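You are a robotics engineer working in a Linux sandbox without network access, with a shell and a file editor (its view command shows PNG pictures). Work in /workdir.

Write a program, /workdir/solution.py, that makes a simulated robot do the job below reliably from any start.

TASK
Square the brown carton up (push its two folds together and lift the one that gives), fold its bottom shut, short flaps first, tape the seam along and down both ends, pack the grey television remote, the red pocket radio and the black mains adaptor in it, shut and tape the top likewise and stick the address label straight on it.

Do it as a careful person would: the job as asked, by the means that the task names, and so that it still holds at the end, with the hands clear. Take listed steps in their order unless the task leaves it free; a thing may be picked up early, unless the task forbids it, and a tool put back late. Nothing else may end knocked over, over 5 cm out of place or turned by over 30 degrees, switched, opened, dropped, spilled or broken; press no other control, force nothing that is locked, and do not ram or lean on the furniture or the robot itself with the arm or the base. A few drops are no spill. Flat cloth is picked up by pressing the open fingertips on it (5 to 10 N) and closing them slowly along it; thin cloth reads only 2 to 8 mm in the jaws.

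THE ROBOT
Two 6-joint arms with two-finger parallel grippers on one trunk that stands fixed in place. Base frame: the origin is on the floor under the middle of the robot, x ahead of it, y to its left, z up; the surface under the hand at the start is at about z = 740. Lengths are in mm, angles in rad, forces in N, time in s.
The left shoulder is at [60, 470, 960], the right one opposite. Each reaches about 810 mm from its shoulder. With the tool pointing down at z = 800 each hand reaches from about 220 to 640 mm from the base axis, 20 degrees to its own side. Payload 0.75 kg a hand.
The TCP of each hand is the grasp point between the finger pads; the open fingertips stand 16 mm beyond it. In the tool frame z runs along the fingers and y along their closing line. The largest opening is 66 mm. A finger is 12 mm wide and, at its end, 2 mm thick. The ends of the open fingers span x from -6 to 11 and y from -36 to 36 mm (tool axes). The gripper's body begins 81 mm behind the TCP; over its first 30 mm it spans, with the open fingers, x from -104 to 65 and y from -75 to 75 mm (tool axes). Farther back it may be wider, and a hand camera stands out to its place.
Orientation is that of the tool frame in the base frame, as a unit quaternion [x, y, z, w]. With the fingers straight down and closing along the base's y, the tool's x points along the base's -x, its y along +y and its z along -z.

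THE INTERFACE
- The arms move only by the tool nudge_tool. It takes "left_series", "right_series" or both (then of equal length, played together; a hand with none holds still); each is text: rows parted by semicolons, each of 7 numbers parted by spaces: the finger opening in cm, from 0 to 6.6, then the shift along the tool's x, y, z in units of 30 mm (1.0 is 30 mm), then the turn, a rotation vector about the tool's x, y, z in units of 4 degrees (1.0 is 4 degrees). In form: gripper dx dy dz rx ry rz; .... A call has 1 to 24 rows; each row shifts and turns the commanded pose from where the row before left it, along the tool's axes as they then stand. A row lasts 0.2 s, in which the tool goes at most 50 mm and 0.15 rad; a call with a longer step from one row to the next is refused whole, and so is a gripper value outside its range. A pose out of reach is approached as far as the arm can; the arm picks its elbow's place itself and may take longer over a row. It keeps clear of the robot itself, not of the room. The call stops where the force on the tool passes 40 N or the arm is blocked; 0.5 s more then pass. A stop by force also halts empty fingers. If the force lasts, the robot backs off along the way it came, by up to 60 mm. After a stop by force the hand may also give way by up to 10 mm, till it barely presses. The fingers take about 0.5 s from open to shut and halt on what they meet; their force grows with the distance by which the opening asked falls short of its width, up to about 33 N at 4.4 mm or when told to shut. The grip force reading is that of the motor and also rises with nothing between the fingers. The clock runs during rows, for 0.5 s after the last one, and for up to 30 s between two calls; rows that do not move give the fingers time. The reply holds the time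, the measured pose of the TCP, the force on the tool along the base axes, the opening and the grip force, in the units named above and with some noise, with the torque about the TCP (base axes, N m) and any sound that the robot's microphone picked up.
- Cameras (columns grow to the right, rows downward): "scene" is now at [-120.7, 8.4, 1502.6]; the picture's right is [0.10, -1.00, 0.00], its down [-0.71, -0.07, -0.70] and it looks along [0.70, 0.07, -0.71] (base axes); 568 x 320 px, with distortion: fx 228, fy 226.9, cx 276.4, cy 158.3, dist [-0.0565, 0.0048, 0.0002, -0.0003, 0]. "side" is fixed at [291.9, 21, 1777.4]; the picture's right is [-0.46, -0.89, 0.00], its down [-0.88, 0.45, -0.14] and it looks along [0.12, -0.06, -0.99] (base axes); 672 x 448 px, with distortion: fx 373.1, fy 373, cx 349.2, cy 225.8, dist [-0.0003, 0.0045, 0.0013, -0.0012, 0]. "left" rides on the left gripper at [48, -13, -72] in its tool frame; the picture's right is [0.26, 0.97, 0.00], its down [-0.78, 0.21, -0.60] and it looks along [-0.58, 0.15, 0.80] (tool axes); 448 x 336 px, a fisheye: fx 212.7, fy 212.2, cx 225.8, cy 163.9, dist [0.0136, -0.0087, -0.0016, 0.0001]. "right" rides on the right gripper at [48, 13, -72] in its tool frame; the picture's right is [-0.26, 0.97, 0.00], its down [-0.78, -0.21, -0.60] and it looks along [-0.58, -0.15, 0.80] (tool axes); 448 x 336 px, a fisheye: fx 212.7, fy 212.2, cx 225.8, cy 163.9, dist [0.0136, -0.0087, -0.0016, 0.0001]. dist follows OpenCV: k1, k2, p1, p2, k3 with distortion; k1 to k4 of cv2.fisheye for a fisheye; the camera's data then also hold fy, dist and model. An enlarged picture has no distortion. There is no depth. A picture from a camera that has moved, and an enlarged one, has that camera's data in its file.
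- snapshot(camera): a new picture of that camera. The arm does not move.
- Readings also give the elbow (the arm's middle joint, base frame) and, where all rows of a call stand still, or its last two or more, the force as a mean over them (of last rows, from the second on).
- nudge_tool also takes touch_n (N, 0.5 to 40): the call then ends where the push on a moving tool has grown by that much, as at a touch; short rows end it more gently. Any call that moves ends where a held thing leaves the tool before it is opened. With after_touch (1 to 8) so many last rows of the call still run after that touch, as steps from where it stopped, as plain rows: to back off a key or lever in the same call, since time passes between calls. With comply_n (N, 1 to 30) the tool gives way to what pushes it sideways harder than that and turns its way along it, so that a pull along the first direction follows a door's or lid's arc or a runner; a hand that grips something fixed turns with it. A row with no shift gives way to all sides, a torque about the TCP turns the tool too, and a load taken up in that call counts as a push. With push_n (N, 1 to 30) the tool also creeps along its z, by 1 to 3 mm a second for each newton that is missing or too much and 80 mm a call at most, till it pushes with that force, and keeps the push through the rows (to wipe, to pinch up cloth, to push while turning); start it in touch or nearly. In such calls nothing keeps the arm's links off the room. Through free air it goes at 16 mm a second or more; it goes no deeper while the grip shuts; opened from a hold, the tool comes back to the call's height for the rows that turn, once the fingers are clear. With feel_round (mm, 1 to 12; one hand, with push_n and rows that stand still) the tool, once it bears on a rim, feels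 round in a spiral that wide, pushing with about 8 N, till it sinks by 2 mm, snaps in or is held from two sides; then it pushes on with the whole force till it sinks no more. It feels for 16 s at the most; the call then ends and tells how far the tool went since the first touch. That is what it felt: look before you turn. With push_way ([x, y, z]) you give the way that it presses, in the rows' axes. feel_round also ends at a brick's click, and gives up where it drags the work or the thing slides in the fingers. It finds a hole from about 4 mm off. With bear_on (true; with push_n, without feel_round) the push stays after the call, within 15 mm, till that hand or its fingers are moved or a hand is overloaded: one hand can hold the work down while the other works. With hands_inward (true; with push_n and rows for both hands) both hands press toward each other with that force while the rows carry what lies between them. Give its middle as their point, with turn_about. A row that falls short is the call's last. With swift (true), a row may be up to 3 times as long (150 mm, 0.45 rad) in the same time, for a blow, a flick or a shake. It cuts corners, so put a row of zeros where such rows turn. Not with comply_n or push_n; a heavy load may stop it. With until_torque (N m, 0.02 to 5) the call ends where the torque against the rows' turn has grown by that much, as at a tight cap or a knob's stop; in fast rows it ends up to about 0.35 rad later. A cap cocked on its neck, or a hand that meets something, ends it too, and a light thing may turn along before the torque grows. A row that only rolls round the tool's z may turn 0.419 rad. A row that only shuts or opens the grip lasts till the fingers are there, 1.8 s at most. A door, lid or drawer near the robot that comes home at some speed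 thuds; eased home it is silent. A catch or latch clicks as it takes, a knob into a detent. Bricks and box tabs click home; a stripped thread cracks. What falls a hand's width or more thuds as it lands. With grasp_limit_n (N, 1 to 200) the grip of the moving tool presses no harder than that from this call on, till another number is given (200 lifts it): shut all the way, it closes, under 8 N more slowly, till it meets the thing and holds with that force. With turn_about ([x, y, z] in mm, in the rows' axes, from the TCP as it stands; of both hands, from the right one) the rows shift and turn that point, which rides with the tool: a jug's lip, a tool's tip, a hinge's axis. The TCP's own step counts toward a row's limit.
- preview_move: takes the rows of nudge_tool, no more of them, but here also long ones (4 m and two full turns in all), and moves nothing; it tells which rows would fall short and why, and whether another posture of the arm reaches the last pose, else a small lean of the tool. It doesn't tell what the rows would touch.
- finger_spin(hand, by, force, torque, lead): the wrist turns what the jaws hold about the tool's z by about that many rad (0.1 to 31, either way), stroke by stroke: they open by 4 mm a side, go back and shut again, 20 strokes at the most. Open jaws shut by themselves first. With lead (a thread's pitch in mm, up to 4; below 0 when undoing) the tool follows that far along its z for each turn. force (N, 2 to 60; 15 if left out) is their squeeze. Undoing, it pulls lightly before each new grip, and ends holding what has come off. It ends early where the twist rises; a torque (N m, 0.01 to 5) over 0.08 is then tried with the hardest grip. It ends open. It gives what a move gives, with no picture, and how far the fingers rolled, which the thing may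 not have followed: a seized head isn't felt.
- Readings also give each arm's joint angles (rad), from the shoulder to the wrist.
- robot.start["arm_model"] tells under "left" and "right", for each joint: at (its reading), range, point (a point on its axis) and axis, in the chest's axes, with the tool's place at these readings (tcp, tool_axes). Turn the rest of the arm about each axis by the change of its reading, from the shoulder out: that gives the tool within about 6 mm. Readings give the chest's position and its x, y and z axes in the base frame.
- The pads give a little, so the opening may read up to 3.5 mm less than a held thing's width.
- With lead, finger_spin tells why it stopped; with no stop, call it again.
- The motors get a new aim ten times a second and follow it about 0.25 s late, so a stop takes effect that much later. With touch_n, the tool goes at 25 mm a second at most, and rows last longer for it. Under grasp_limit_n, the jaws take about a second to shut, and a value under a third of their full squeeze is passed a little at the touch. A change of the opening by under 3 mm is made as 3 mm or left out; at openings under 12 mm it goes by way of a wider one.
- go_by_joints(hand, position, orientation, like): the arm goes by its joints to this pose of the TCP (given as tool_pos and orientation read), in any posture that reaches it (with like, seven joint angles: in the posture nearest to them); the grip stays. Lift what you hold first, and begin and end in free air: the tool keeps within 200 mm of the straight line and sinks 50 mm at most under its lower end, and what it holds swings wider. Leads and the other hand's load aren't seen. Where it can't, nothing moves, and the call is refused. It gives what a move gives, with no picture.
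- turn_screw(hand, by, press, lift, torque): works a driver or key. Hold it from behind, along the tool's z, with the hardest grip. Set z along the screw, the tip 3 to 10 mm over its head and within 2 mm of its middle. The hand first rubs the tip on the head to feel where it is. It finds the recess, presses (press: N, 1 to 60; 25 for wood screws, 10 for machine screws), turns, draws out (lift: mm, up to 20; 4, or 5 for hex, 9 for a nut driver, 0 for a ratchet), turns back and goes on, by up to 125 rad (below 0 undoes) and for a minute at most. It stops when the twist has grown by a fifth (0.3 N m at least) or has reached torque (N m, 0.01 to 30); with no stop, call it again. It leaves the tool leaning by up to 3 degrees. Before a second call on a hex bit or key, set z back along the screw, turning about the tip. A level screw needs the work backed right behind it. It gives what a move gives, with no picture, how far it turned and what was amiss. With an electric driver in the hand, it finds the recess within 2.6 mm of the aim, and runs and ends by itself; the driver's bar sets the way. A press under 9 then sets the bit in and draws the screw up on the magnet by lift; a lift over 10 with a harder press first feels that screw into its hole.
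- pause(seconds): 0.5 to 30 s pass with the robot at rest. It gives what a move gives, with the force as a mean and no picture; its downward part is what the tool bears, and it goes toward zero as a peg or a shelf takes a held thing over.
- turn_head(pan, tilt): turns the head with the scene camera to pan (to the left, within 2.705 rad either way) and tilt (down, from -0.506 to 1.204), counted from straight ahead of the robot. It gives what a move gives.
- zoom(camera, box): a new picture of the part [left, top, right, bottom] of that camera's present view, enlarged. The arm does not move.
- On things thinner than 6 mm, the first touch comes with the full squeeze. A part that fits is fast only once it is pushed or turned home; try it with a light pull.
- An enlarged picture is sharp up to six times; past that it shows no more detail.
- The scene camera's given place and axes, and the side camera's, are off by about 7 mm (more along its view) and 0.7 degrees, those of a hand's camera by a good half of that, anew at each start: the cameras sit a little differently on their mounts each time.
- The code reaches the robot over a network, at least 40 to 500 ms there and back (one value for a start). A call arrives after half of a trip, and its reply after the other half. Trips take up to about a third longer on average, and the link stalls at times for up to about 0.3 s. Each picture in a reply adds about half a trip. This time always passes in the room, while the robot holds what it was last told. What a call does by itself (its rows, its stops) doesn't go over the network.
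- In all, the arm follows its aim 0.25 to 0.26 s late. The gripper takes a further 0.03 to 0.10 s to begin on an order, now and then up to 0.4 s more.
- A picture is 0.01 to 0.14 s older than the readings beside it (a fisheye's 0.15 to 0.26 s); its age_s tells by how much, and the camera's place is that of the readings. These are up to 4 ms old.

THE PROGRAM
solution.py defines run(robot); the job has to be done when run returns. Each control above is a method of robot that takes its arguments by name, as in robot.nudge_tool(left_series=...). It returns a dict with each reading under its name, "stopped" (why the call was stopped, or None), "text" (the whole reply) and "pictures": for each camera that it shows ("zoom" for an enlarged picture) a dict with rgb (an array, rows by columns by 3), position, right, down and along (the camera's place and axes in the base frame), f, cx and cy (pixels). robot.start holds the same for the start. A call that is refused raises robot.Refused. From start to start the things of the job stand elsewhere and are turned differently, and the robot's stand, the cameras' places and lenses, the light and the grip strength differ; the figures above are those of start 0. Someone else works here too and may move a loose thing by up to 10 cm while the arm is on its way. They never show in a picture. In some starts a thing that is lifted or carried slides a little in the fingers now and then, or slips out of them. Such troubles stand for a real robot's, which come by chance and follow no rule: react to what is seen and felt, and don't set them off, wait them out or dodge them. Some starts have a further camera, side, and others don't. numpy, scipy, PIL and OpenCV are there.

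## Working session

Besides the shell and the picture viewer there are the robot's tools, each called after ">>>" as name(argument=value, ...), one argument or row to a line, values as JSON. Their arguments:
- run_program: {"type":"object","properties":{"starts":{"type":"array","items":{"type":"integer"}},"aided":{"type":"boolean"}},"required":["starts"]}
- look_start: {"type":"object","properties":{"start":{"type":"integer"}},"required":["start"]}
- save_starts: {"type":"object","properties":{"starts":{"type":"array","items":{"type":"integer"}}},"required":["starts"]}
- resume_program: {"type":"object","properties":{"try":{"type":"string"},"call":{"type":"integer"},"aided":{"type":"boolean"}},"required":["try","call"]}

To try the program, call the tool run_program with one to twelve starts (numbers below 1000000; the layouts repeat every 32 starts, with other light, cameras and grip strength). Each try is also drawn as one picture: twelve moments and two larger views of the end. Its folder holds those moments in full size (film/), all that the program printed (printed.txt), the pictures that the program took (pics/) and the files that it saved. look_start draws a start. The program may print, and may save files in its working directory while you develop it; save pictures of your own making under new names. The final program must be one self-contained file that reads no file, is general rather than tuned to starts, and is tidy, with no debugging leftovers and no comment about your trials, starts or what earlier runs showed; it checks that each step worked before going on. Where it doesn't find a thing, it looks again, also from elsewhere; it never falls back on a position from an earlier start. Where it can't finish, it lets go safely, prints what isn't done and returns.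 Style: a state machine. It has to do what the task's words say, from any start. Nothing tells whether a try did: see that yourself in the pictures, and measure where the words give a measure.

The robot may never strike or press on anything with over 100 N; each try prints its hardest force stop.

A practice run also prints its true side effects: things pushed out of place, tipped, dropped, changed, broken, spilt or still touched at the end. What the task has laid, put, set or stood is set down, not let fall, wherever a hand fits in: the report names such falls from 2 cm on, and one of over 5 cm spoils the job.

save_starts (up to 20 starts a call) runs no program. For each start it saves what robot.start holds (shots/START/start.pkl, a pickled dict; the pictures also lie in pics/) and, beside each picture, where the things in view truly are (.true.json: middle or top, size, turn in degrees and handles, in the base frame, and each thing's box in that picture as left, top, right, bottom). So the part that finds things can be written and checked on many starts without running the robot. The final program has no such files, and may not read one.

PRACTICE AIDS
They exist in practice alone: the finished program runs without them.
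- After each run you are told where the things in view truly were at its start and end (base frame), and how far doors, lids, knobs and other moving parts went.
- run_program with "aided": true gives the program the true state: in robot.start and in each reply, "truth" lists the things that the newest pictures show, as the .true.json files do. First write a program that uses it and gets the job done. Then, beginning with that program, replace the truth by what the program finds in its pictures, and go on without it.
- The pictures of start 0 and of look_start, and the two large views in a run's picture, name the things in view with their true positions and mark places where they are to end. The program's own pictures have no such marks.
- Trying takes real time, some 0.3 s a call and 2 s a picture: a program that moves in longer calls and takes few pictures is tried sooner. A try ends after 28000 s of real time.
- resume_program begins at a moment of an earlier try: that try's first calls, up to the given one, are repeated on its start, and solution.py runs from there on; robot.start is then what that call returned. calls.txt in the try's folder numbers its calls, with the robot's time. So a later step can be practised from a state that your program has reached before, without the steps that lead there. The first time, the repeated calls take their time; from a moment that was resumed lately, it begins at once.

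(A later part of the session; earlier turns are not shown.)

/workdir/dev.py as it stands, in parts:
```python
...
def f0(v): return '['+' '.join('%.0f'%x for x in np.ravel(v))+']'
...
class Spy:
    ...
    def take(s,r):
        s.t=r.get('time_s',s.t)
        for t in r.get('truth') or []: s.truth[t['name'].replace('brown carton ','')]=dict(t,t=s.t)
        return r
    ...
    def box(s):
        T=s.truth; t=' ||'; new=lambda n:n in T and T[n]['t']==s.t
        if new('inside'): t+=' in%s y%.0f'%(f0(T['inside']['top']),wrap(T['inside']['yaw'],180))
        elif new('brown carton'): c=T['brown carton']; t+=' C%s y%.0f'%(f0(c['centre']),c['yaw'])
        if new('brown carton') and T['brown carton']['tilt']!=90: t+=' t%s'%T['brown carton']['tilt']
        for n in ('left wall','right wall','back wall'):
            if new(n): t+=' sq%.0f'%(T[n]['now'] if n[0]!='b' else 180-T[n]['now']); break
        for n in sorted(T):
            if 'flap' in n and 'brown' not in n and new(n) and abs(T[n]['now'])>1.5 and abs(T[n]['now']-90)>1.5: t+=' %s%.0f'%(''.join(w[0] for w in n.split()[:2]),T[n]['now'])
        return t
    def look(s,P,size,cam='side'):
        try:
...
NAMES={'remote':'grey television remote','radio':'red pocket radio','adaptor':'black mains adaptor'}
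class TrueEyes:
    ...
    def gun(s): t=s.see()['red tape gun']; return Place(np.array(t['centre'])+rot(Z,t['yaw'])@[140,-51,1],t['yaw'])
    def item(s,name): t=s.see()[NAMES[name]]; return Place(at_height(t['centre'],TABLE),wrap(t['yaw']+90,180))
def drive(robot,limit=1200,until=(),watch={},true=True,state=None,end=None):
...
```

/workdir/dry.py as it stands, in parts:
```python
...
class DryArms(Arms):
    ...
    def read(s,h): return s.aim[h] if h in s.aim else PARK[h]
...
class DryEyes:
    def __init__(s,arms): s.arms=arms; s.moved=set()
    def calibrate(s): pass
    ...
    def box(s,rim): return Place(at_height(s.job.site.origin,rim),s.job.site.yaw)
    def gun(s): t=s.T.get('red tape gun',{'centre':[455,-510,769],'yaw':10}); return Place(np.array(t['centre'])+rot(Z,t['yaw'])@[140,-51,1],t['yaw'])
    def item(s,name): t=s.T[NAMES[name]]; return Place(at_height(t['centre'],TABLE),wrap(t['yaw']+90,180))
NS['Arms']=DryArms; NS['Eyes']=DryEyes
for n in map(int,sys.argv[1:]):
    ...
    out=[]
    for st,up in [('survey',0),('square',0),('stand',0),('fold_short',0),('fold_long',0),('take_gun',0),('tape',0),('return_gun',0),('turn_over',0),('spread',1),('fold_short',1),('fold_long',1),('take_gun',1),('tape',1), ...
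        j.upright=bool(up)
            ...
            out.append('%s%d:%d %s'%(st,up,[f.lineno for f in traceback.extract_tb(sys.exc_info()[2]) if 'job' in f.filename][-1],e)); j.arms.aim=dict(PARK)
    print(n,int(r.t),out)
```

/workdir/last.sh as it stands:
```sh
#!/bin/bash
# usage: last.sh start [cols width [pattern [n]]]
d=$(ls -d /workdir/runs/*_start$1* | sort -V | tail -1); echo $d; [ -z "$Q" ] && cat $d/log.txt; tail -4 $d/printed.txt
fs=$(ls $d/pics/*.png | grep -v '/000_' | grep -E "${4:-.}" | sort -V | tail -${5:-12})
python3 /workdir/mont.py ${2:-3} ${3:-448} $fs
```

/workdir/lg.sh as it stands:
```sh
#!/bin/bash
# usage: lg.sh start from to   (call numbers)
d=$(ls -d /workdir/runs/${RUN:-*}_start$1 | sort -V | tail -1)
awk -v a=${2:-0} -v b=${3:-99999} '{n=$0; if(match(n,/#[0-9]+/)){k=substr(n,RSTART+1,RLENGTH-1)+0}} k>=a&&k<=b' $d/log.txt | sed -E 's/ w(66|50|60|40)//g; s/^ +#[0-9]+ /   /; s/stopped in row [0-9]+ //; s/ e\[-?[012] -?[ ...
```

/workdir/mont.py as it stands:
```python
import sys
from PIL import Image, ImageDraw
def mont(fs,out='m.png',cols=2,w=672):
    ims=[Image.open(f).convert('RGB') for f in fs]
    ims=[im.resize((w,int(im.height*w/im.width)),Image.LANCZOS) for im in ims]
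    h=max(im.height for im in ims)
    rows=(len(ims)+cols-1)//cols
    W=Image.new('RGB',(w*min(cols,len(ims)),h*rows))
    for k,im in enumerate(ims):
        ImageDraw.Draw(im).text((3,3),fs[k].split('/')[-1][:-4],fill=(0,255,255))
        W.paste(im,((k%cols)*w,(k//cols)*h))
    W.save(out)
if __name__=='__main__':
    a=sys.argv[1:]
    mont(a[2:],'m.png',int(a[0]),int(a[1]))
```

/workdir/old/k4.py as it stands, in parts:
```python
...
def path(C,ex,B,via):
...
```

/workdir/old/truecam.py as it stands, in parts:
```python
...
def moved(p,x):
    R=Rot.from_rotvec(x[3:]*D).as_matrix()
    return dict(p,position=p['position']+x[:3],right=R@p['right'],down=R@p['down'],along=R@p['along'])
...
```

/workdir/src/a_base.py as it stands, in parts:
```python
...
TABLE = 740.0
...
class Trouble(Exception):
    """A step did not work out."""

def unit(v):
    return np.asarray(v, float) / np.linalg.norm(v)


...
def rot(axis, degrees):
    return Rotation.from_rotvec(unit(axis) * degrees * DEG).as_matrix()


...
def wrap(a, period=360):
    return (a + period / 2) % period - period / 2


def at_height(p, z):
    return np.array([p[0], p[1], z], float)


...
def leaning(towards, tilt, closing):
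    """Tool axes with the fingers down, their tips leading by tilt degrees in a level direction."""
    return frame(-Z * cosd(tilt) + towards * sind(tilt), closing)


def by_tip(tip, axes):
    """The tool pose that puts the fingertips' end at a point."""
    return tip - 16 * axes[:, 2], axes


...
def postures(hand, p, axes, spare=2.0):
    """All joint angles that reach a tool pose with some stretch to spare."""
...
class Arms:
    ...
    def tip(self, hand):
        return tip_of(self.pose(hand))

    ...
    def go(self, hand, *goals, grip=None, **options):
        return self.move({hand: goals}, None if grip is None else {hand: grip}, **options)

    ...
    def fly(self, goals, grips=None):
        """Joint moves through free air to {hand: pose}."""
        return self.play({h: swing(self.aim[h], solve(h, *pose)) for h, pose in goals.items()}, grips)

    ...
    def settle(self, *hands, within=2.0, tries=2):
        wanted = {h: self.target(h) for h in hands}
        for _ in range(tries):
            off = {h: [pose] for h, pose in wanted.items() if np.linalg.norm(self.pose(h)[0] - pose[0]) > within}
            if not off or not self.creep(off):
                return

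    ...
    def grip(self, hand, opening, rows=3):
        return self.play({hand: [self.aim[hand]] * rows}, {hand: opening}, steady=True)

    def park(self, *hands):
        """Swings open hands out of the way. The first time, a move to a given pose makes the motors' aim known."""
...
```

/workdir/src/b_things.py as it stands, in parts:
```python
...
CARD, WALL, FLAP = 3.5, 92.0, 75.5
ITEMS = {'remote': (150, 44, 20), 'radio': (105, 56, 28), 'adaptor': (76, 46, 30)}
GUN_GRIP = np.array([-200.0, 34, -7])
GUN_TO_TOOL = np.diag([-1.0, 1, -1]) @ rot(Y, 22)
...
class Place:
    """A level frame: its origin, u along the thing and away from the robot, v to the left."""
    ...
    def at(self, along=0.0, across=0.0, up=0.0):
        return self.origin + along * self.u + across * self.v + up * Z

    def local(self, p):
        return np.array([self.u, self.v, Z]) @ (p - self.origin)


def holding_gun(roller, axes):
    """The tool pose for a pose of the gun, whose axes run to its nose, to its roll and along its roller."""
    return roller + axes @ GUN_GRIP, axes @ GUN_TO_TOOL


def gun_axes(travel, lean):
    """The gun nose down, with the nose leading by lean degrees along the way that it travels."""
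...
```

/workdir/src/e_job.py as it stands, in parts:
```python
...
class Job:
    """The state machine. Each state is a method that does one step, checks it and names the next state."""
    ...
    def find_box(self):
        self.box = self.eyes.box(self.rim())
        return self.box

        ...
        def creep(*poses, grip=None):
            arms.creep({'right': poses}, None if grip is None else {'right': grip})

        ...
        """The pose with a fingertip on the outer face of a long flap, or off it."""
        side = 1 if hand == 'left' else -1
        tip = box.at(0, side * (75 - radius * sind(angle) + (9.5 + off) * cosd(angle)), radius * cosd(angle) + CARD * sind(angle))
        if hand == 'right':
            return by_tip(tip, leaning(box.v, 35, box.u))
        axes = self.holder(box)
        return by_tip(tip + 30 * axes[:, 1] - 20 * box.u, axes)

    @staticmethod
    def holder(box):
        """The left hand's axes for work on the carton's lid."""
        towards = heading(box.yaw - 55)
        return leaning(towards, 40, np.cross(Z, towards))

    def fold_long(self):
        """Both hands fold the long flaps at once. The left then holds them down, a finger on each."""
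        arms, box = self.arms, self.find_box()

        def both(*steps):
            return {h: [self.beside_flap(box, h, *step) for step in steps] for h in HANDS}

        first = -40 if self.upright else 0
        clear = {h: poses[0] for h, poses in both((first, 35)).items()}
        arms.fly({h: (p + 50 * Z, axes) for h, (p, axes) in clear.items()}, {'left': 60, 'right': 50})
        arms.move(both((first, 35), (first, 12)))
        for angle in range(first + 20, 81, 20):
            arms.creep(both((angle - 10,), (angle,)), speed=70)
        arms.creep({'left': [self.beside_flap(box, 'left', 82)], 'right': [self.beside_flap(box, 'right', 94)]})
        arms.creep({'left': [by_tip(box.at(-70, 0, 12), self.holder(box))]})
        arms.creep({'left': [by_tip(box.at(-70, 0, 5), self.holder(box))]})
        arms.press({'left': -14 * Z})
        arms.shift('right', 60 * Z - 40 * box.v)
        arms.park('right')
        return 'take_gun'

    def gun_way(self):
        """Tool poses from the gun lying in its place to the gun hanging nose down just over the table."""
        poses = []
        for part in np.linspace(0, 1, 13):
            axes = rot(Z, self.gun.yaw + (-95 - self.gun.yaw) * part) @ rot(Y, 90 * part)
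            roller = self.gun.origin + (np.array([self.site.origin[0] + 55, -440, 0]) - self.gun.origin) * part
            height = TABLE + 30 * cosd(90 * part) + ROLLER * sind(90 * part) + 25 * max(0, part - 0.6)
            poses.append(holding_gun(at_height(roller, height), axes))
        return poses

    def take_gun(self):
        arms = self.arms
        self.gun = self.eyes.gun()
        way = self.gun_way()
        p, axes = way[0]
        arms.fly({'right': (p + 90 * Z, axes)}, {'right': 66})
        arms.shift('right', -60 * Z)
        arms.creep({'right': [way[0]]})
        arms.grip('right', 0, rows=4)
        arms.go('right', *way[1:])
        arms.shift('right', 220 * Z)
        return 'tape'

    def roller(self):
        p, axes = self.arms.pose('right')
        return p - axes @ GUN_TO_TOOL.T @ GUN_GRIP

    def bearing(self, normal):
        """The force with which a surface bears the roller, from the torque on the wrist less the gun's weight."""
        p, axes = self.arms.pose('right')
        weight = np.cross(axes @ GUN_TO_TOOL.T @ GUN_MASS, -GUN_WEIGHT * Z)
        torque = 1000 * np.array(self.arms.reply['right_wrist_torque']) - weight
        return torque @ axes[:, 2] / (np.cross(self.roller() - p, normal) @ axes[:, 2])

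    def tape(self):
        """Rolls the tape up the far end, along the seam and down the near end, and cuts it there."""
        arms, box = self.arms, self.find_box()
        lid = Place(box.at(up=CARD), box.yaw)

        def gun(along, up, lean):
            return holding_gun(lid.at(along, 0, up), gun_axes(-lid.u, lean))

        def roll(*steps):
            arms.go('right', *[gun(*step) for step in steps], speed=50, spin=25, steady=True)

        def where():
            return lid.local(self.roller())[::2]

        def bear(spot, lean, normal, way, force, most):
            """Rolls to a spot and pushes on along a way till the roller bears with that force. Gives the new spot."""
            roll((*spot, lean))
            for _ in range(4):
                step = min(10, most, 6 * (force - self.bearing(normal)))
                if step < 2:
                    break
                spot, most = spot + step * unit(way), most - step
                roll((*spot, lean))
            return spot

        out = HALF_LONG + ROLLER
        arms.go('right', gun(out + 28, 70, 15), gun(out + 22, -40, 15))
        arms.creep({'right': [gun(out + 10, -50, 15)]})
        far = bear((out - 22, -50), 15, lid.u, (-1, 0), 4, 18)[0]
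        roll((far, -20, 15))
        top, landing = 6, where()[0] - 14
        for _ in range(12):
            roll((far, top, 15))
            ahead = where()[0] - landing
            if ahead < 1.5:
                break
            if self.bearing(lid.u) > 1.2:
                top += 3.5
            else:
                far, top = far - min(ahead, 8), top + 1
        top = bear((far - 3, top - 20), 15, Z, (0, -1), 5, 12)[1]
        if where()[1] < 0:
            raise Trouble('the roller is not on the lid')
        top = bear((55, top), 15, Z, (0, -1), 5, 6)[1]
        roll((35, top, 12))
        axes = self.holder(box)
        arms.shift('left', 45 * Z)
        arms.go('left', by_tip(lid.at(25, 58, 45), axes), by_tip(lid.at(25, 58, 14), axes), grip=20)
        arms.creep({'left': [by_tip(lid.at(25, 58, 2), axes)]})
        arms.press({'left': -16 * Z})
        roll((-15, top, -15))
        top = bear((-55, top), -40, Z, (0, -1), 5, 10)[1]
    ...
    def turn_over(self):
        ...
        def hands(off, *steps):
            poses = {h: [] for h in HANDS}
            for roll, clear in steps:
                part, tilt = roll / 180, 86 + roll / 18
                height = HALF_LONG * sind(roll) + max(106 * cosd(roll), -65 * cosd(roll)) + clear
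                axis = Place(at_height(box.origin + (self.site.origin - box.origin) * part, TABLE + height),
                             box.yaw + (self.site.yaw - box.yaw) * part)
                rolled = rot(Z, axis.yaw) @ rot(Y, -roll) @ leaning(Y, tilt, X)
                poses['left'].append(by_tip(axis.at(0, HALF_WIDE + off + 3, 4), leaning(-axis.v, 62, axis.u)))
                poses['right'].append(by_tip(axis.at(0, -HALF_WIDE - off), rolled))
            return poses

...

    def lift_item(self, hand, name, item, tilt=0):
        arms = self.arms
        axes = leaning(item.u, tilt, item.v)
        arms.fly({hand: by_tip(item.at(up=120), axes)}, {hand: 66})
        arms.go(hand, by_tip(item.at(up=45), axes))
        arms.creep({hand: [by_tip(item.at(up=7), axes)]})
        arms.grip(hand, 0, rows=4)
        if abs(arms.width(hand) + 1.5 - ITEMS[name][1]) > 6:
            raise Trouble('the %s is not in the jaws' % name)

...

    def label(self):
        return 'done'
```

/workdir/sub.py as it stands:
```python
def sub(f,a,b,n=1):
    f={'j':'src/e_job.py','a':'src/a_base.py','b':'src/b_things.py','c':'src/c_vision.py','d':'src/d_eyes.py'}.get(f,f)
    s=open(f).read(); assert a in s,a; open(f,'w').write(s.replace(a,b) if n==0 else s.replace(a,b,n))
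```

```bash
cd /workdir; python3 - <<'E'
from sub import sub
sub('j','rot(Y, -roll) @ leaning(Y, tilt, X)','rot(Y, 15 - roll) @ leaning(Y, tilt, X)')
sub('a','''def unit(v):''','''def require(fact, complaint):
    if not fact:
        raise Trouble(complaint)


def unit(v):''')
sub('j','''        if where()[1] < 0:
            raise Trouble('the roller is not on the lid')
''','''        require(where()[1] > 0, 'the roller is not on the lid')
''')
sub('dry.py',"NS['Arms']=DryArms;","NS['require']=lambda *a:None; Job.bearing=lambda s,n: 0 if n@s.box.u>.5 and s.box.local(s.roller())[2]>0 else 5\nNS['Arms']=DryArms;")
E
python3 dry.py 13 0 29 1 6 21
```

```text
13 444 []
0 444 []
29 443 []
1 415 ['square0:45 the left hand does not reach [481. -77. 816.]']
6 391 ['square0:45 the left hand does not reach [521. -93. 816.]', 'tape0:272 the left hand does not reach [ 455. -113.  995.]', 'return_gun0:280 the right hand does not reach [ 403. -498. 1114.]']
21 416 ['square0:45 the left hand does not reach [ 411. -155.  816.]']
```

>>> resume_program(
  try="040_start13",
  call=133,
  aided=true,
)

```text
start 13: the program ran to its end; ended at 299 s after 48 calls; force stops 0; side effects: none; picture: runs/048_start13/film.png
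truly, at the start (base frame, mm): brown carton middle [383.0, -131.0, 742.0], turned -88.0 degrees; grey television remote middle [367.0, 111.0, 750.0], turned -88.0 degrees; brown carton inside top [343.0, -132.0, 818.0], turned -88.0 degrees; red pocket radio middle [323.0, 44.0, 754.0], turned 89.0 degrees; black mains adaptor middle [545.0, 80.0, 755.0], turned -90.0 degrees; address label middle [629.0, -100.0, 815.0], turned -90.0 degrees; brown carton back wall middle [388.0, -280.0, 751.0], turned to 178.0 degrees (shut 90.0, open 0.0); brown carton back bottom flap middle [304.0, -283.0, 751.0], turned to 0.0 degrees (shut 90.0, open 0.0); brown carton front bottom flap middle [299.0, -133.0, 742.0], turned to 0.0 degrees (shut 90.0, open 0.0); brown carton left wall middle [381.0, -96.0, 748.0], turned to 2.0 degrees (shut 90.0, open 0.0); brown carton back top flap middle [471.0, -278.0, 751.0], turned to 0.0 degrees (shut 90.0, open 0.0); brown carton right bottom flap middle [309.0, -318.0, 744.0], turned to -0.0 degrees (shut 90.0, open 0.0); brown carton left bottom flap middle [302.0, -98.0, 748.0], turned to 0.0 degrees (shut 90.0, open 0.0); brown carton front top flap middle [466.0, -128.0, 742.0], turned to 0.0 degrees (shut 90.0, open 0.0); brown carton left top flap middle [461.0, -93.0, 748.0], turned to 0.0 degrees (shut 90.0, open 0.0); label feeder middle [655.0, -100.0, 777.0], turned -90.0 degrees
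truly, at the end (base frame, mm): brown carton middle [404.0, -80.0, 787.0], turned -14.0 degrees; grey television remote middle [367.0, 111.0, 750.0], turned -88.0 degrees; brown carton inside top [385.0, -155.0, 748.0], turned -14.0 degrees; red pocket radio middle [321.0, 58.0, 754.0], turned 92.0 degrees; black mains adaptor middle [545.0, 80.0, 755.0], turned -90.0 degrees; address label middle [629.0, -100.0, 815.0], turned -90.0 degrees; red tape gun middle [457.0, -509.0, 769.0], turned 10.0 degrees; brown carton back top flap middle [358.0, -246.0, 867.0], turned to -28.4 degrees (shut 90.0, open 0.0); brown carton back wall middle [362.0, -228.0, 787.0], turned to 88.2 degrees (shut 90.0, open 0.0); brown carton right top flap middle [492.0, -181.0, 867.0], turned to 0.1 degrees (shut 90.0, open 0.0)
truly, parts that move: brown carton back wall turns from 90 (shut) to 0 (open) degrees: 178 at the start, 88.2 to 178 on the way, 88.2 at the end; brown carton back bottom flap turns from 90 (shut) to 0 (open) degrees: 0 at the start, 0 to 90.2 on the way, 90 at the end; brown carton front bottom flap turns from 90 (shut) to 0 (open) degrees: 0 at the start, 0 to 90.3 on the way, 90.2 at the end; brown carton left wall turns from 90 (shut) to 0 (open) degrees: 2 at the start, 2 to 91.8 on the way, 91.8 at the end; brown carton back top flap turns from 90 (shut) to 0 (open) degrees: 0 at the start, -54.8 to 0 on the way, -28.4 at the end; brown carton right bottom flap turns from 90 (shut) to 0 (open) degrees: -0 at the start, -0 to 90 on the way, 89.9 at the end; brown carton left bottom flap turns from 90 (shut) to 0 (open) degrees: 0 at the start, 0 to 90 on the way, 89.9 at the end; brown carton front top flap turns from 90 (shut) to 0 (open) degrees: 0 at the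 start, -43.9 to 1.6 on the way, -22 at the end
```

```bash
cd /workdir; ./lg.sh 13 139; Q=1 ./last.sh 13 5 300 zoom 15
```

```text
#140 turn_over:310 |L[371 -66 851] F[-12 12 6] w0 |R[349 -240 846] F[-8 -3 12]
#142 turn_over:313 |L[371 -76 849] F[-11 13 4] w0 |R[350 -232 846] F[-7 -2 8] || in[361 -151 901] y-8 sq92 ft2
#144 turn_over:313 |L[376 -75 844] e[5 6 -5] F[-12 20 5] w0 |R[352 -229 846] e[2 -4 -0] F[-10 -11 9] || in[363 -150 901] y-9 sq92
#146 turn_over:317 |L[377 -74 863] e[6 7 -12] F[3 7 -9] w0 |R[351 -228 869] e[1 -3 -2] F[7 -6 -13] || in[361 -145 918] y-7 t85 sq92
#148 turn_over:319 |L[380 -78 903] e[6 7 -11] F[-1 8 -9] w0 |R[357 -232 909] e[5 -3 -1] F[9 -5 -11] || in[343 -146 950] y-8 t86 sq92
#150 turn_over:319 |L[385 -82 913] e[8 7 -4] F[-13 21 3] w0 |R[359 -236 913] e[5 -4 -0] F[-11 -8 7] || in[326 -148 935] y-8 t89 sq92
#152 turn_over:319 |L[386 -85 875] e[7 6 -4] F[-12 21 5] w0 |R[360 -238 873] e[3 -3 -2] F[-8 -6 8] || in[320 -151 868] y75 sq92
#154 turn_over:319 |L[387 -88 886] e[5 7 -10] F[-1 6 -8] w0 |R[362 -241 892] e[4 -2 -1] F[-4 -3 -9] || in[328 -157 857] y-9 t89 sq92
#156 turn_over:319 |L[393 -92 874] e[8 6 -4] F[-14 19 4] w0 |R[363 -245 873] e[3 -3 -2] F[-10 -6 8] || in[353 -165 817] y-9 t87 sq92
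#158 turn_over:319 |L[396 -95 826] e[8 7 -5] F[-13 20 7] w0 |R[367 -249 825] e[4 -3 -2] F[-9 -4 8] || in[387 -176 761] y-9 t85 sq92
#160 turn_over:320 |L[397 -96 803] e[9 6 -5] F[-12 20 6] w0 |R[367 -249 805] e[4 -4 1] F[-11 -6 15] || in[389 -171 748] y-11 sq92
#162 turn_over:321 |L[395 -73 806] e[2 0 -7] F[14 -14 -11] w0 |R[357 -273 809] F[7 0 -14]
#164 turn_over:322 |L[397 -49 934] e[-0 1 -5] F[1 -3 -8] w0 |R[353 -296 937] F[11 0 -9]
#166 turn_over:323 |L[331 403 1055] F[12 -4 5] |R[327 -540 1055] F[0 1 -9]
== spread call 168 t 279
#170 spread:335 |L[405 -110 949] F[-11 16 0] |R[380 -217 950] F[3 -0 7]
#172 spread:336 |L[404 -109 895] e[-1 1 4] F[3 -3 7] |R[378 -217 893] F[3 2 6]
#174 spread:337 |L[416 -58 872] e[-1 -4 16] F[-4 -1 12] |R[370 -272 860] e[1 1 4] F[3 2 11] || in[389 -166 748] y-11 sq92 bt-54 ft-43
#177 spread:339 |L[419 -51 963] F[-2 1 -8] |R[369 -276 965] e[-0 -3 0] F[-1 -1 -10] || in[385 -155 748] y-14 sq92 bt-28 ft-22
#179 spread:340 |L[328 402 1056] F[11 -3 4] |R[327 -540 1056] F[-0 0 -9] || in[385 -155 748] y-14 sq92 bt-28
== pack call 181 t 299
/workdir/runs/048_start13
```

View /workdir/m.png

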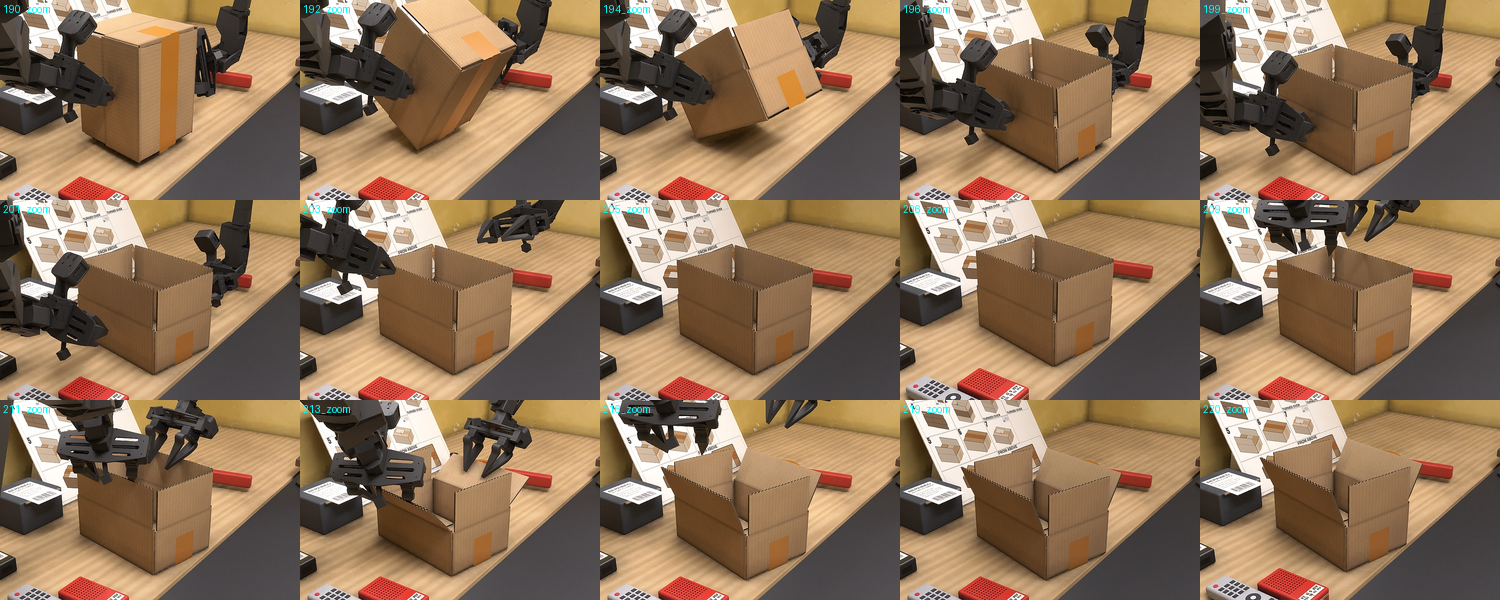

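```bash
cd /workdir; cat > solution.py <<'E'
import sys; sys.path.insert(0,'/workdir')
from dev import *
def run(robot):
    drive(robot,600,until=('fold_short',),watch={'pack':(500,'side',1)})
E
python3 - <<'E'
from sub import sub
sub('dev.py',"        return t\n    def look","""        if s.job.state=='pack':
            for k,n in NAMES.items():
                if new(n) and T[n]['centre']!=s.__dict__.get(k): t+=' %s%s y%.0f'%(k[:3],f0(T[n]['centre']),wrap(T[n]['yaw']+90,180)); s.__dict__[k]=T[n]['centre']
        return t
    def look""")
E
```

```text
(no output)
```

>>> resume_program(
  try="048_start13",
  call=181,
  aided=true,
)

```text
start 13: the program ran to its end; ended at 359 s after 60 calls; force stops 1, the hardest at 44 N; side effects: parcel is still touched; parcel front top is still touched; picture: runs/049_start13/film.png
truly, at the start (base frame, mm): brown carton middle [383.0, -131.0, 742.0], turned -88.0 degrees; grey television remote middle [367.0, 111.0, 750.0], turned -88.0 degrees; brown carton inside top [343.0, -132.0, 818.0], turned -88.0 degrees; red pocket radio middle [323.0, 44.0, 754.0], turned 89.0 degrees; black mains adaptor middle [545.0, 80.0, 755.0], turned -90.0 degrees; address label middle [629.0, -100.0, 815.0], turned -90.0 degrees; brown carton back wall middle [388.0, -280.0, 751.0], turned to 178.0 degrees (shut 90.0, open 0.0); brown carton back bottom flap middle [304.0, -283.0, 751.0], turned to 0.0 degrees (shut 90.0, open 0.0); brown carton front bottom flap middle [299.0, -133.0, 742.0], turned to 0.0 degrees (shut 90.0, open 0.0); brown carton left wall middle [381.0, -96.0, 748.0], turned to 2.0 degrees (shut 90.0, open 0.0); brown carton back top flap middle [471.0, -278.0, 751.0], turned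 to 0.0 degrees (shut 90.0, open 0.0); brown carton right bottom flap middle [309.0, -318.0, 744.0], turned to -0.0 degrees (shut 90.0, open 0.0); brown carton left bottom flap middle [302.0, -98.0, 748.0], turned to 0.0 degrees (shut 90.0, open 0.0); brown carton front top flap middle [466.0, -128.0, 742.0], turned to 0.0 degrees (shut 90.0, open 0.0); brown carton left top flap middle [461.0, -93.0, 748.0], turned to 0.0 degrees (shut 90.0, open 0.0); label feeder middle [655.0, -100.0, 777.0], turned -90.0 degrees
truly, at the end (base frame, mm): brown carton middle [328.0, 28.0, 789.0], turned 2.0 degrees; grey television remote middle [342.0, 67.0, 750.0], turned -87.0 degrees; brown carton inside top [331.0, -49.0, 749.0], turned 2.0 degrees; red pocket radio middle [301.0, -78.0, 761.0], turned 84.0 degrees; black mains adaptor middle [545.0, 80.0, 755.0], turned -90.0 degrees; address label middle [629.0, -100.0, 815.0], turned -90.0 degrees; brown carton front top flap middle [328.0, 27.0, 873.0], turned to 0.2 degrees (shut 90.0, open 0.0); brown carton front bottom flap middle [330.0, -10.0, 743.0], turned to 90.1 degrees (shut 90.0, open 0.0); brown carton right top flap middle [440.0, -45.0, 868.0], turned to 0.1 degrees (shut 90.0, open 0.0); brown carton right wall middle [440.0, -45.0, 788.0], turned to 91.8 degrees (shut 90.0, open 0.0); brown carton right bottom flap middle [402.0, -45.0, 747.0], turned to 89.8 degrees (shut 90.0, open 0.0); brown carton back bottom flap middle [328.0, -87.0, 742.0], turned to 90.0 degrees (shut 90.0, open 0.0); brown carton left top flap middle [217.0, -54.0, 868.0], turned to -0.0 degrees (shut 90.0, open 0.0); brown carton back wall middle [329.0, -126.0, 788.0], turned to 88.2 degrees (shut 90.0, open 0.0); brown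 carton left wall middle [217.0, -54.0, 788.0], turned to 91.8 degrees (shut 90.0, open 0.0); brown carton back top flap middle [330.0, -144.0, 867.0], turned to -27.7 degrees (shut 90.0, open 0.0)
truly, parts that move: brown carton back wall turns from 90 (shut) to 0 (open) degrees: 178 at the start, 88.2 to 178 on the way, 88.2 at the end; brown carton back bottom flap turns from 90 (shut) to 0 (open) degrees: 0 at the start, 0 to 90.2 on the way, 90 at the end; brown carton front bottom flap turns from 90 (shut) to 0 (open) degrees: 0 at the start, 0 to 90.3 on the way, 90.1 at the end; brown carton left wall turns from 90 (shut) to 0 (open) degrees: 2 at the start, 2 to 91.8 on the way, 91.8 at the end; brown carton back top flap turns from 90 (shut) to 0 (open) degrees: 0 at the start, -54.8 to 0 on the way, -27.7 at the end; brown carton right bottom flap turns from 90 (shut) to 0 (open) degrees: -0 at the start, -0 to 90 on the way, 89.8 at the end; brown carton left bottom flap turns from 90 (shut) to 0 (open) degrees: 0 at the start, 0 to 90 on the way, 89.8 at the end; brown carton front top flap turns from 90 (shut) to 0 (open) degrees: 0 at the start, -43.9 to 1.6 on the way, 0.2 at the end
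```

```bash
cd /workdir; ./lg.sh 13 181 | sed 's/ sq92//; s/ bt-28//'; Q=1 ./last.sh 13 6 280 zoom 24
```

```text
#186 lift_item:346 |R[319 57 858] F[-14 -28 -3] || in[360 -163 748] y-1 ft-22 rem[367 111 750] y2 rad[321 58 754] y2 ada[545 80 755] y0
#188 lift_item:347 |R[318 57 784] e[-3 -1 -1] F[-3 -5 4] || in[360 -163 748] y-1 ft-22
#190 lift_item:348 |R[324 67 761] e[3 9 14] F[8 17 13] w65 || in[360 -163 748] y-1 ft-22 rem[373 121 750] y2 rad[322 62 754] y3
#192 lift_item:349 |R[325 68 762] e[4 10 15] F[10 20 13] w55 || in[360 -163 748] y-1 ft-22 rem[374 120 750] y1 rad[323 68 754] y1
#194 pack:375 |R[351 -168 938] e[-1 -1 -4] F[14 15 -1] w55 || in[360 -163 748] y-1 ft-22 rem[373 119 750] y2 rad[347 -166 931] y-15
#196 pack:377 |R[335 -177 781] F[2 4 4] w55 || in[359 -162 748] y-1 ft-22 rad[332 -177 775] y-14
#198 pack:378 |R[338 -177 773] e[1 0 14] F[-5 -5 24] w56 || in[359 -159 748] y-2 ft-22 rad[334 -176 767] y-14
#200 pack:379 |R[336 -180 759] e[0 -3 -0] F[-1 -2 6] || in[360 -156 748] y-2 ft-22 rad[334 -175 760] y-15
#202 pack:380 |R[350 -168 943] F[-2 -1 -8] || in[360 -156 748] y-2 ft-22
#204 pack:381 |R[328 -539 1053] F[12 -3 8] || in[360 -156 748] y-2
== pack call 206 t 327
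#210 lift_item:346 |L[374 122 860] e[1 3 -0] F[-11 12 0] || in[360 -156 748] y-2 ft-22
#212 lift_item:347 |L[374 120 786] F[3 -3 6]
#214 lift_item:348 |L[373 120 747] F[4 -2 5]
#216 lift_item:349 |L[372 120 745] F[3 -2 6] w43 || in[360 -156 748] y-2 ft-22 rem[373 124 750] y2
#218 pack:365 |L[373 120 794] e[-0 1 -3] F[-2 1 -10] w43 || in[360 -156 748] y-2 ft-22 rem[373 125 798] y1
#220 pack:366 |L[345 12 757] F[1 1 4] w43 || in[359 -157 748] y-2 ft-18 rem[347 16 762] y-1 rad[334 -176 760] y-15
#222 pack:367 |L[346 9 745] F[-11 17 5] w43 || in[359 -157 748] y-2 ft-18 rem[348 13 751] y-1
#224 pack:368 |L[346 9 745] F[-8 15 4] || in[359 -157 748] y-2 ft-18 rem[348 12 750] y-1
#226 pack:369 |L[343 12 841] e[-2 2 -5] F[-1 2 -8] || in[359 -157 748] y-2 ft-16
#228 pack:370 |L[329 401 1055] F[12 -4 5] || in[359 -157 748] y-2
== pack call 230 t 348
#234 lift_item:346 |R[348 12 865] e[0 0 5] F[-12 -22 1] || in[353 -107 748] y14 ft-24 rem[348 13 750] y0 rad[335 -133 760] y1
#236 lift_item:347 |R[348 25 822] e[-0 12 37] F[2 11 33] || in[345 -91 756] y9 t83 ft-12 rem[347 19 750] y5 rad[323 -114 771] y-5
   STOP (right hand): the force on the tool passed its limit at 44 N (the reading
#238 lift_item:348 |R[347 29 822] F[-4 -8 6] || in[346 -89 758] y11 t82 ft-11 rem[347 21 750] y6 rad[323 -112 774] y-5
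#240 lift_item:349 |R[350 29 829] e[3 -0 8] F[-2 -7 -4] w3 || in[331 -49 749] y2 rem[342 67 750] y3 rad[301 -79 761] y-6
Traceback (most recent call last):  File "/workdir/src/e_job.py", line 372, in pack  File "/workdir/src/e_job.py", line 351, in lift_itemjob.Trouble: the remote is not in the jaws
/workdir/runs/049_start13
```

View /workdir/m.png

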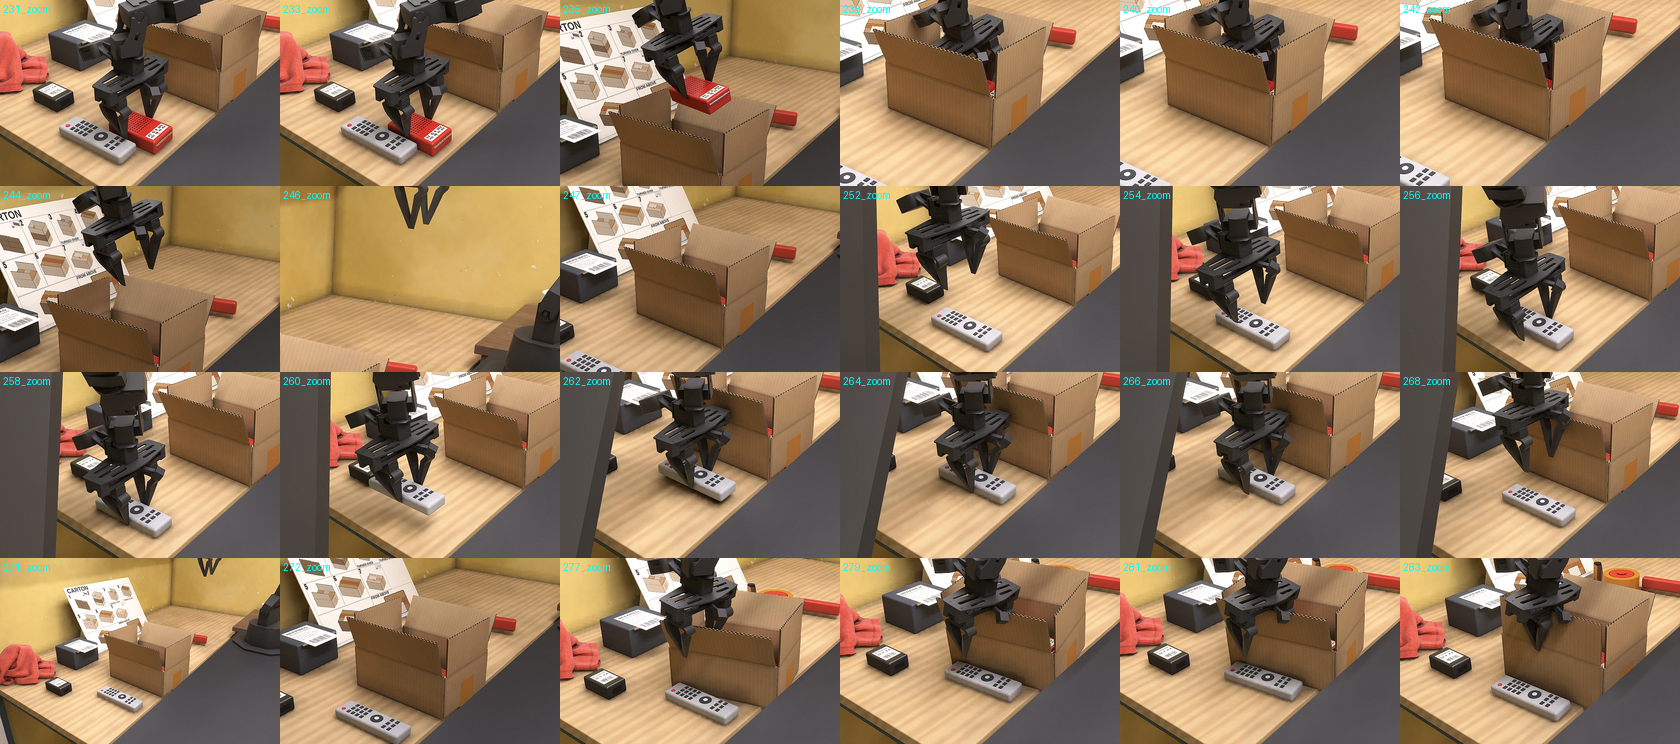

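```bash
cd /workdir; python3 - <<'E'
s=open('src/e_job.py').read()
a=s.index('    def lift_item(self'); b=s.index('    def label(self):')
s=s[:a]+'''    @staticmethod
    def way_to(hand, box, place, tilt):
        """Tool poses down to a place beside the carton, keeping off the edge of its open flap."""
        axes = leaning(place.u, tilt, place.v)
        entry = place.origin + max(0, 205 - box.local(place.origin)[1]) * box.v
        high = entry + 205 * Z - (50 * box.v if hand == 'right' else 0)
        return [by_tip(tip, axes) for tip in (high, entry + 135 * Z, entry + 45 * Z, place.at(up=45), place.at(up=7))]

    def pack(self):
        """The right hand stows what it can take. The left hand passes the rest to where it can."""
        items = {name: self.eyes.item(name) for name in ITEMS if name not in self.packed}
        if not items:
            return 'fold_short'
        box = self.find_box()

        def clear(name, points):
            return all(items[other].distance(points, *ITEMS[other][:2]) > 3 for other in items if other != name)

        def takes(hand, name, place):
            way = self.way_to(hand, box, place, STOWED[name][2] if hand == 'right' else 0)
            fingers = place.grid((-10, 10), (-40, -33, 33, 40))
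            return clear(name, fingers) and all(postures(hand, *pose, spare=8) for pose in way)

        names = sorted(items, key=lambda name: items[name].origin[1] + 0.5 * items[name].origin[0])
        for name in names:
            if takes('right', name, items[name]):
                self.stow(name, items[name], box)
                return 'pack'
        for off in np.array([0, 1, -1, 2, -2, 3, -3]) / 10:
            for name in names:
                length, width, _ = ITEMS[name]
                if not takes('left', name, Place(items[name].at(off * length), items[name].yaw)):
                    continue
                for across, ahead in np.ndindex(6, 4):
                    relay = Place([self.site.origin[0] - 105 + length / 2 + 20 * ahead, box.at(0, (205, 190, 220, 175, 235, 250)[across])[1], TABLE], 0)
                    if takes('right', name, relay) and clear(name, relay.grid(np.linspace(-length, length, 16) / 2, (-width / 2, 0, width / 2))):
                        self.pass_on(name, items[name], off * length, relay, box)
                        return 'pack'
        raise Trouble('there is no room to take the things')

    def pick(self, hand, name, item, along, tilt, box):
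        """Takes a thing across its width and lifts it. Gives the fingertips' height over its underside."""
        arms = self.arms
        way = self.way_to(hand, box, Place(item.at(along), item.yaw), tilt)
        arms.fly({hand: way[0]}, {hand: 66})
        arms.go(hand, way[1])
        seen = self.eyes.item(name, hand)
        require(np.linalg.norm(seen.origin - item.origin) < 15, 'the %s has been moved' % name)
        way = self.way_to(hand, box, Place(seen.at(along), seen.yaw), tilt)
        arms.go(hand, *way[2:4])
        arms.settle(hand, within=1.5)
        arms.creep({hand: way[4:]})
        height = arms.tip(hand)[2] - TABLE
        require(height < ITEMS[name][2] - 6, 'a finger is not down beside the %s' % name)
        arms.grip(hand, 0, rows=4)
        arms.go(hand, *way[3:1:-1])
        self.check_hold(hand, name)
        return height, way

    def check_hold(self, hand, name):
        require(abs(self.arms.width(hand) + 1.5 - ITEMS[name][1]) < 6, 'the %s is not in the jaws' % name)

    def pass_on(self, name, item, along, relay, box):
        arms = self.arms
        height, _ = self.pick('left', name, item, along, 0, box)
        way = self.way_to('left', box, Place(relay.at(along), relay.yaw), 0)
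        arms.go('left', *way[2:4])
        arms.creep({'left': [by_tip(relay.at(along, 0, height - 1), way[4][1])]})
        arms.grip('left', 66)
        arms.go('left', *way[3::-1])
        arms.park('left')

    def stow(self, name, item, box):
        arms = self.arms
        along, across, tilt = STOWED[name]
        height, way = self.pick('right', name, item, 0, tilt, box)
        floor = Place(at_height(box.origin, TABLE + 2 * CARD), box.yaw)
        axes = rot(box.u, 15 * np.sign(across)) @ leaning(box.u, tilt, box.v)
        down = [by_tip(floor.at(along * a, across * b, up), axes) for a, b, up in ((0.7, 0.6, 200), (1, 0.8, 90), (1, 1, 35))]
        arms.go('right', way[1], way[0], down[0])
        self.check_hold('right', name)
        arms.go('right', *down[1:], speed=90)
        arms.creep({'right': [by_tip(floor.at(along, across, height + 5), axes)]}, speed=40)
        arms.grip('right', min(66, ITEMS[name][1] + 12))
        arms.go('right', *down[::-1])
        arms.park('right')
        self.packed.append(name)

'''+s[b:]
open('src/e_job.py','w').write(s)
from sub import sub
sub('b',"GUN_GRIP =","STOWED = {'remote': (0, 38, 10), 'radio': (-40, -33, 0), 'adaptor': (58, -33, 25)}\nGUN_GRIP =")
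sub('b','''    def local(self, p):
        return np.array([self.u, self.v, Z]) @ (p - self.origin)
''','''    def local(self, p):
        return (p - self.origin) @ np.array([self.u, self.v, Z]).T

    def grid(self, alongs, acrosses, up=0.0):
        return np.array([self.at(along, across, up) for along in alongs for across in acrosses])

    def distance(self, points, length, width):
        """From the nearest of the points to a rectangle about the origin, seen from above."""
        return np.linalg.norm(np.maximum(0, abs(self.local(points)[:, :2]) - [length / 2, width / 2]), axis=1).min()
''')
sub('dev.py','def item(s,name):','def item(s,name,hand=None):')
sub('dry.py',"def item(s,name): t=s.T[NAMES[name]]; return Place(at_height(t['centre'],TABLE),wrap(t['yaw']+90,180))","""def item(s,name,hand=None):
        if name in s.moved: return s.moved[name]
        t=s.T[NAMES[name]]; return Place(at_height(t['centre'],TABLE),wrap(t['yaw']+90,180))""")
sub('dry.py',"s.moved=set()","s.moved={}")
sub('dry.py',"NS['Arms']=DryArms;","""_po=Job.pass_on
def po(s,name,item,along,relay,box): _po(s,name,item,along,relay,box); s.eyes.moved[name]=relay; out.append('relay %s %.0f'%(name[:3],along))
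Job.pass_on=po; Job.check_hold=lambda *a:None
NS['Arms']=DryArms;""")
sub('dry.py',"('spread',1),","('spread',1),*[('pack',1)]*6,")
sub('dry.py',"print(n,int(r.t),out)","print(n,int(r.t),[o for o in out if os.environ.get('ALL') or not o.startswith('relay')])")
E
ALL=1 python3 dry.py $(seq 0 31) | sed 's/does not reach/!/g; s/the //g'
```

```text
0 593 ['relay rad 0', 'relay rem 0', 'relay ada 0']
1 415 ['square0:45 left hand ! [481. -77. 816.]', 'pack1:381 there is no room to take things', 'pack1:381 there is no room to take things', 'pack1:381 there is no room to take things', 'pack1:381 there is no room to take things', 'pack1:381 there is no room to take things', 'pack1:381 there is no room to take things']
2 519 ['square0:47 left hand ! [450. -21. 761.]', 'relay rad 0', 'relay rem 0', 'pack1:381 there is no room to take things', 'pack1:381 there is no room to take things']
3 491 ['square0:45 left hand ! [502.  18. 816.]', 'relay rem 0', 'pack1:381 there is no room to take things', 'pack1:381 there is no room to take things', 'pack1:381 there is no room to take things']
4 416 ['square0:45 left hand ! [469. -25. 816.]', 'pack1:381 there is no room to take things', 'pack1:381 there is no room to take things', 'pack1:381 there is no room to take things', 'pack1:381 there is no room to take things', 'pack1:381 there is no room to take things', 'pack1:381 there is no room to take things']
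5 513 ['square0:45 left hand ! [477. -69. 816.]', 'relay rad 0', 'relay rem 0', 'pack1:381 there is no room to take things', 'pack1:381 there is no room to take things']
6 391 ['square0:45 left hand ! [521. -93. 816.]', 'tape0:272 left hand ! [ 455. -113.  995.]', 'return_gun0:280 right hand ! [ 403. -498. 1114.]', 'pack1:381 there is no room to take things', 'pack1:381 there is no room to take things', 'pack1:381 there is no room to take things', 'pack1:381 there is no room to take things', 'pack1:381 there is no room to take things', 'pack1:381 there is no room to take things']
7 541 ['relay rad 0', 'relay rem 0', 'pack1:381 there is no room to take things', 'pack1:381 there is no room to take things']
8 542 ['relay rad 0', 'relay rem 0', 'pack1:381 there is no room to take things', 'pack1:381 there is no room to take things']
9 594 ['relay rad 0', 'relay rem 0', 'relay ada -15']
10 401 ['square0:45 left hand ! [ 429. -116.  816.]', 'stand0:78 right wrist cannot follow to [ 455. -196.  988.]', 'pack1:381 there is no room to take things', 'pack1:381 there is no room to take things', 'pack1:381 there is no room to take things', 'pack1:381 there is no room to take things', 'pack1:381 there is no room to take things', 'pack1:381 there is no room to take things']
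11 593 ['relay rad 0', 'relay rem 0', 'relay ada 0']
12 444 ['pack1:381 there is no room to take things', 'pack1:381 there is no room to take things', 'pack1:381 there is no room to take things', 'pack1:381 there is no room to take things', 'pack1:381 there is no room to take things', 'pack1:381 there is no room to take things']
13 541 ['relay rad 10', 'relay rem 0', 'pack1:381 there is no room to take things', 'pack1:381 there is no room to take things']
14 541 ['relay rad 0', 'relay rem 0', 'pack1:381 there is no room to take things', 'pack1:381 there is no room to take things']
15 542 ['relay rad -10', 'relay rem 0', 'pack1:381 there is no room to take things', 'pack1:381 there is no room to take things']
16 542 ['relay rad -10', 'relay rem 0', 'pack1:381 there is no room to take things', 'pack1:381 there is no room to take things']
17 542 ['relay rad -10', 'relay rem 0', 'pack1:381 there is no room to take things', 'pack1:381 there is no room to take things']
18 594 ['relay rad 0', 'relay rem 0', 'relay ada -15']
19 593 ['relay rad 0', 'relay rem 0', 'relay ada -23']
20 595 ['relay rad 0', 'relay rem 0', 'relay ada 0']
21 443 ['square0:45 left hand ! [ 411. -155.  816.]', 'pack1:381 there is no room to take things', 'pack1:381 there is no room to take things', 'pack1:381 there is no room to take things', 'pack1:381 there is no room to take things', 'pack1:381 there is no room to take things']
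22 543 ['relay rad 0', 'relay rem 0', 'pack1:381 there is no room to take things', 'pack1:381 there is no room to take things']
23 441 ['square0:45 left hand ! [ 425. -104.  816.]', 'pack1:381 there is no room to take things', 'pack1:381 there is no room to take things', 'pack1:381 there is no room to take things', 'pack1:381 there is no room to take things', 'pack1:381 there is no room to take things']
24 416 ['square0:45 left hand ! [519. -33. 816.]', 'pack1:381 there is no room to take things', 'pack1:381 there is no room to take things', 'pack1:381 there is no room to take things', 'pack1:381 there is no room to take things', 'pack1:381 there is no room to take things', 'pack1:381 there is no room to take things']
25 513 ['square0:45 left hand ! [476. -58. 816.]', 'relay rad 0', 'relay rem 0', 'pack1:381 there is no room to take things', 'pack1:381 there is no room to take things']
26 518 ['square0:47 left hand ! [452. -31. 754.]', 'relay rad 0', 'relay rem 0', 'pack1:381 there is no room to take things', 'pack1:381 there is no room to take things']
27 541 ['relay rad 0', 'relay rem 0', 'pack1:381 there is no room to take things', 'pack1:381 there is no room to take things']
28 541 ['relay rad 0', 'relay rem 0', 'pack1:381 there is no room to take things', 'pack1:381 there is no room to take things']
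29 541 ['relay rad 0', 'relay rem 0', 'pack1:381 there is no room to take things', 'pack1:381 there is no room to take things']
30 541 ['relay rad 0', 'relay rem 0', 'pack1:381 there is no room to take things', 'pack1:381 there is no room to take things']
31 541 ['relay rad 0', 'relay rem 0', 'pack1:381 there is no room to take things', 'pack1:381 there is no room to take things']
```

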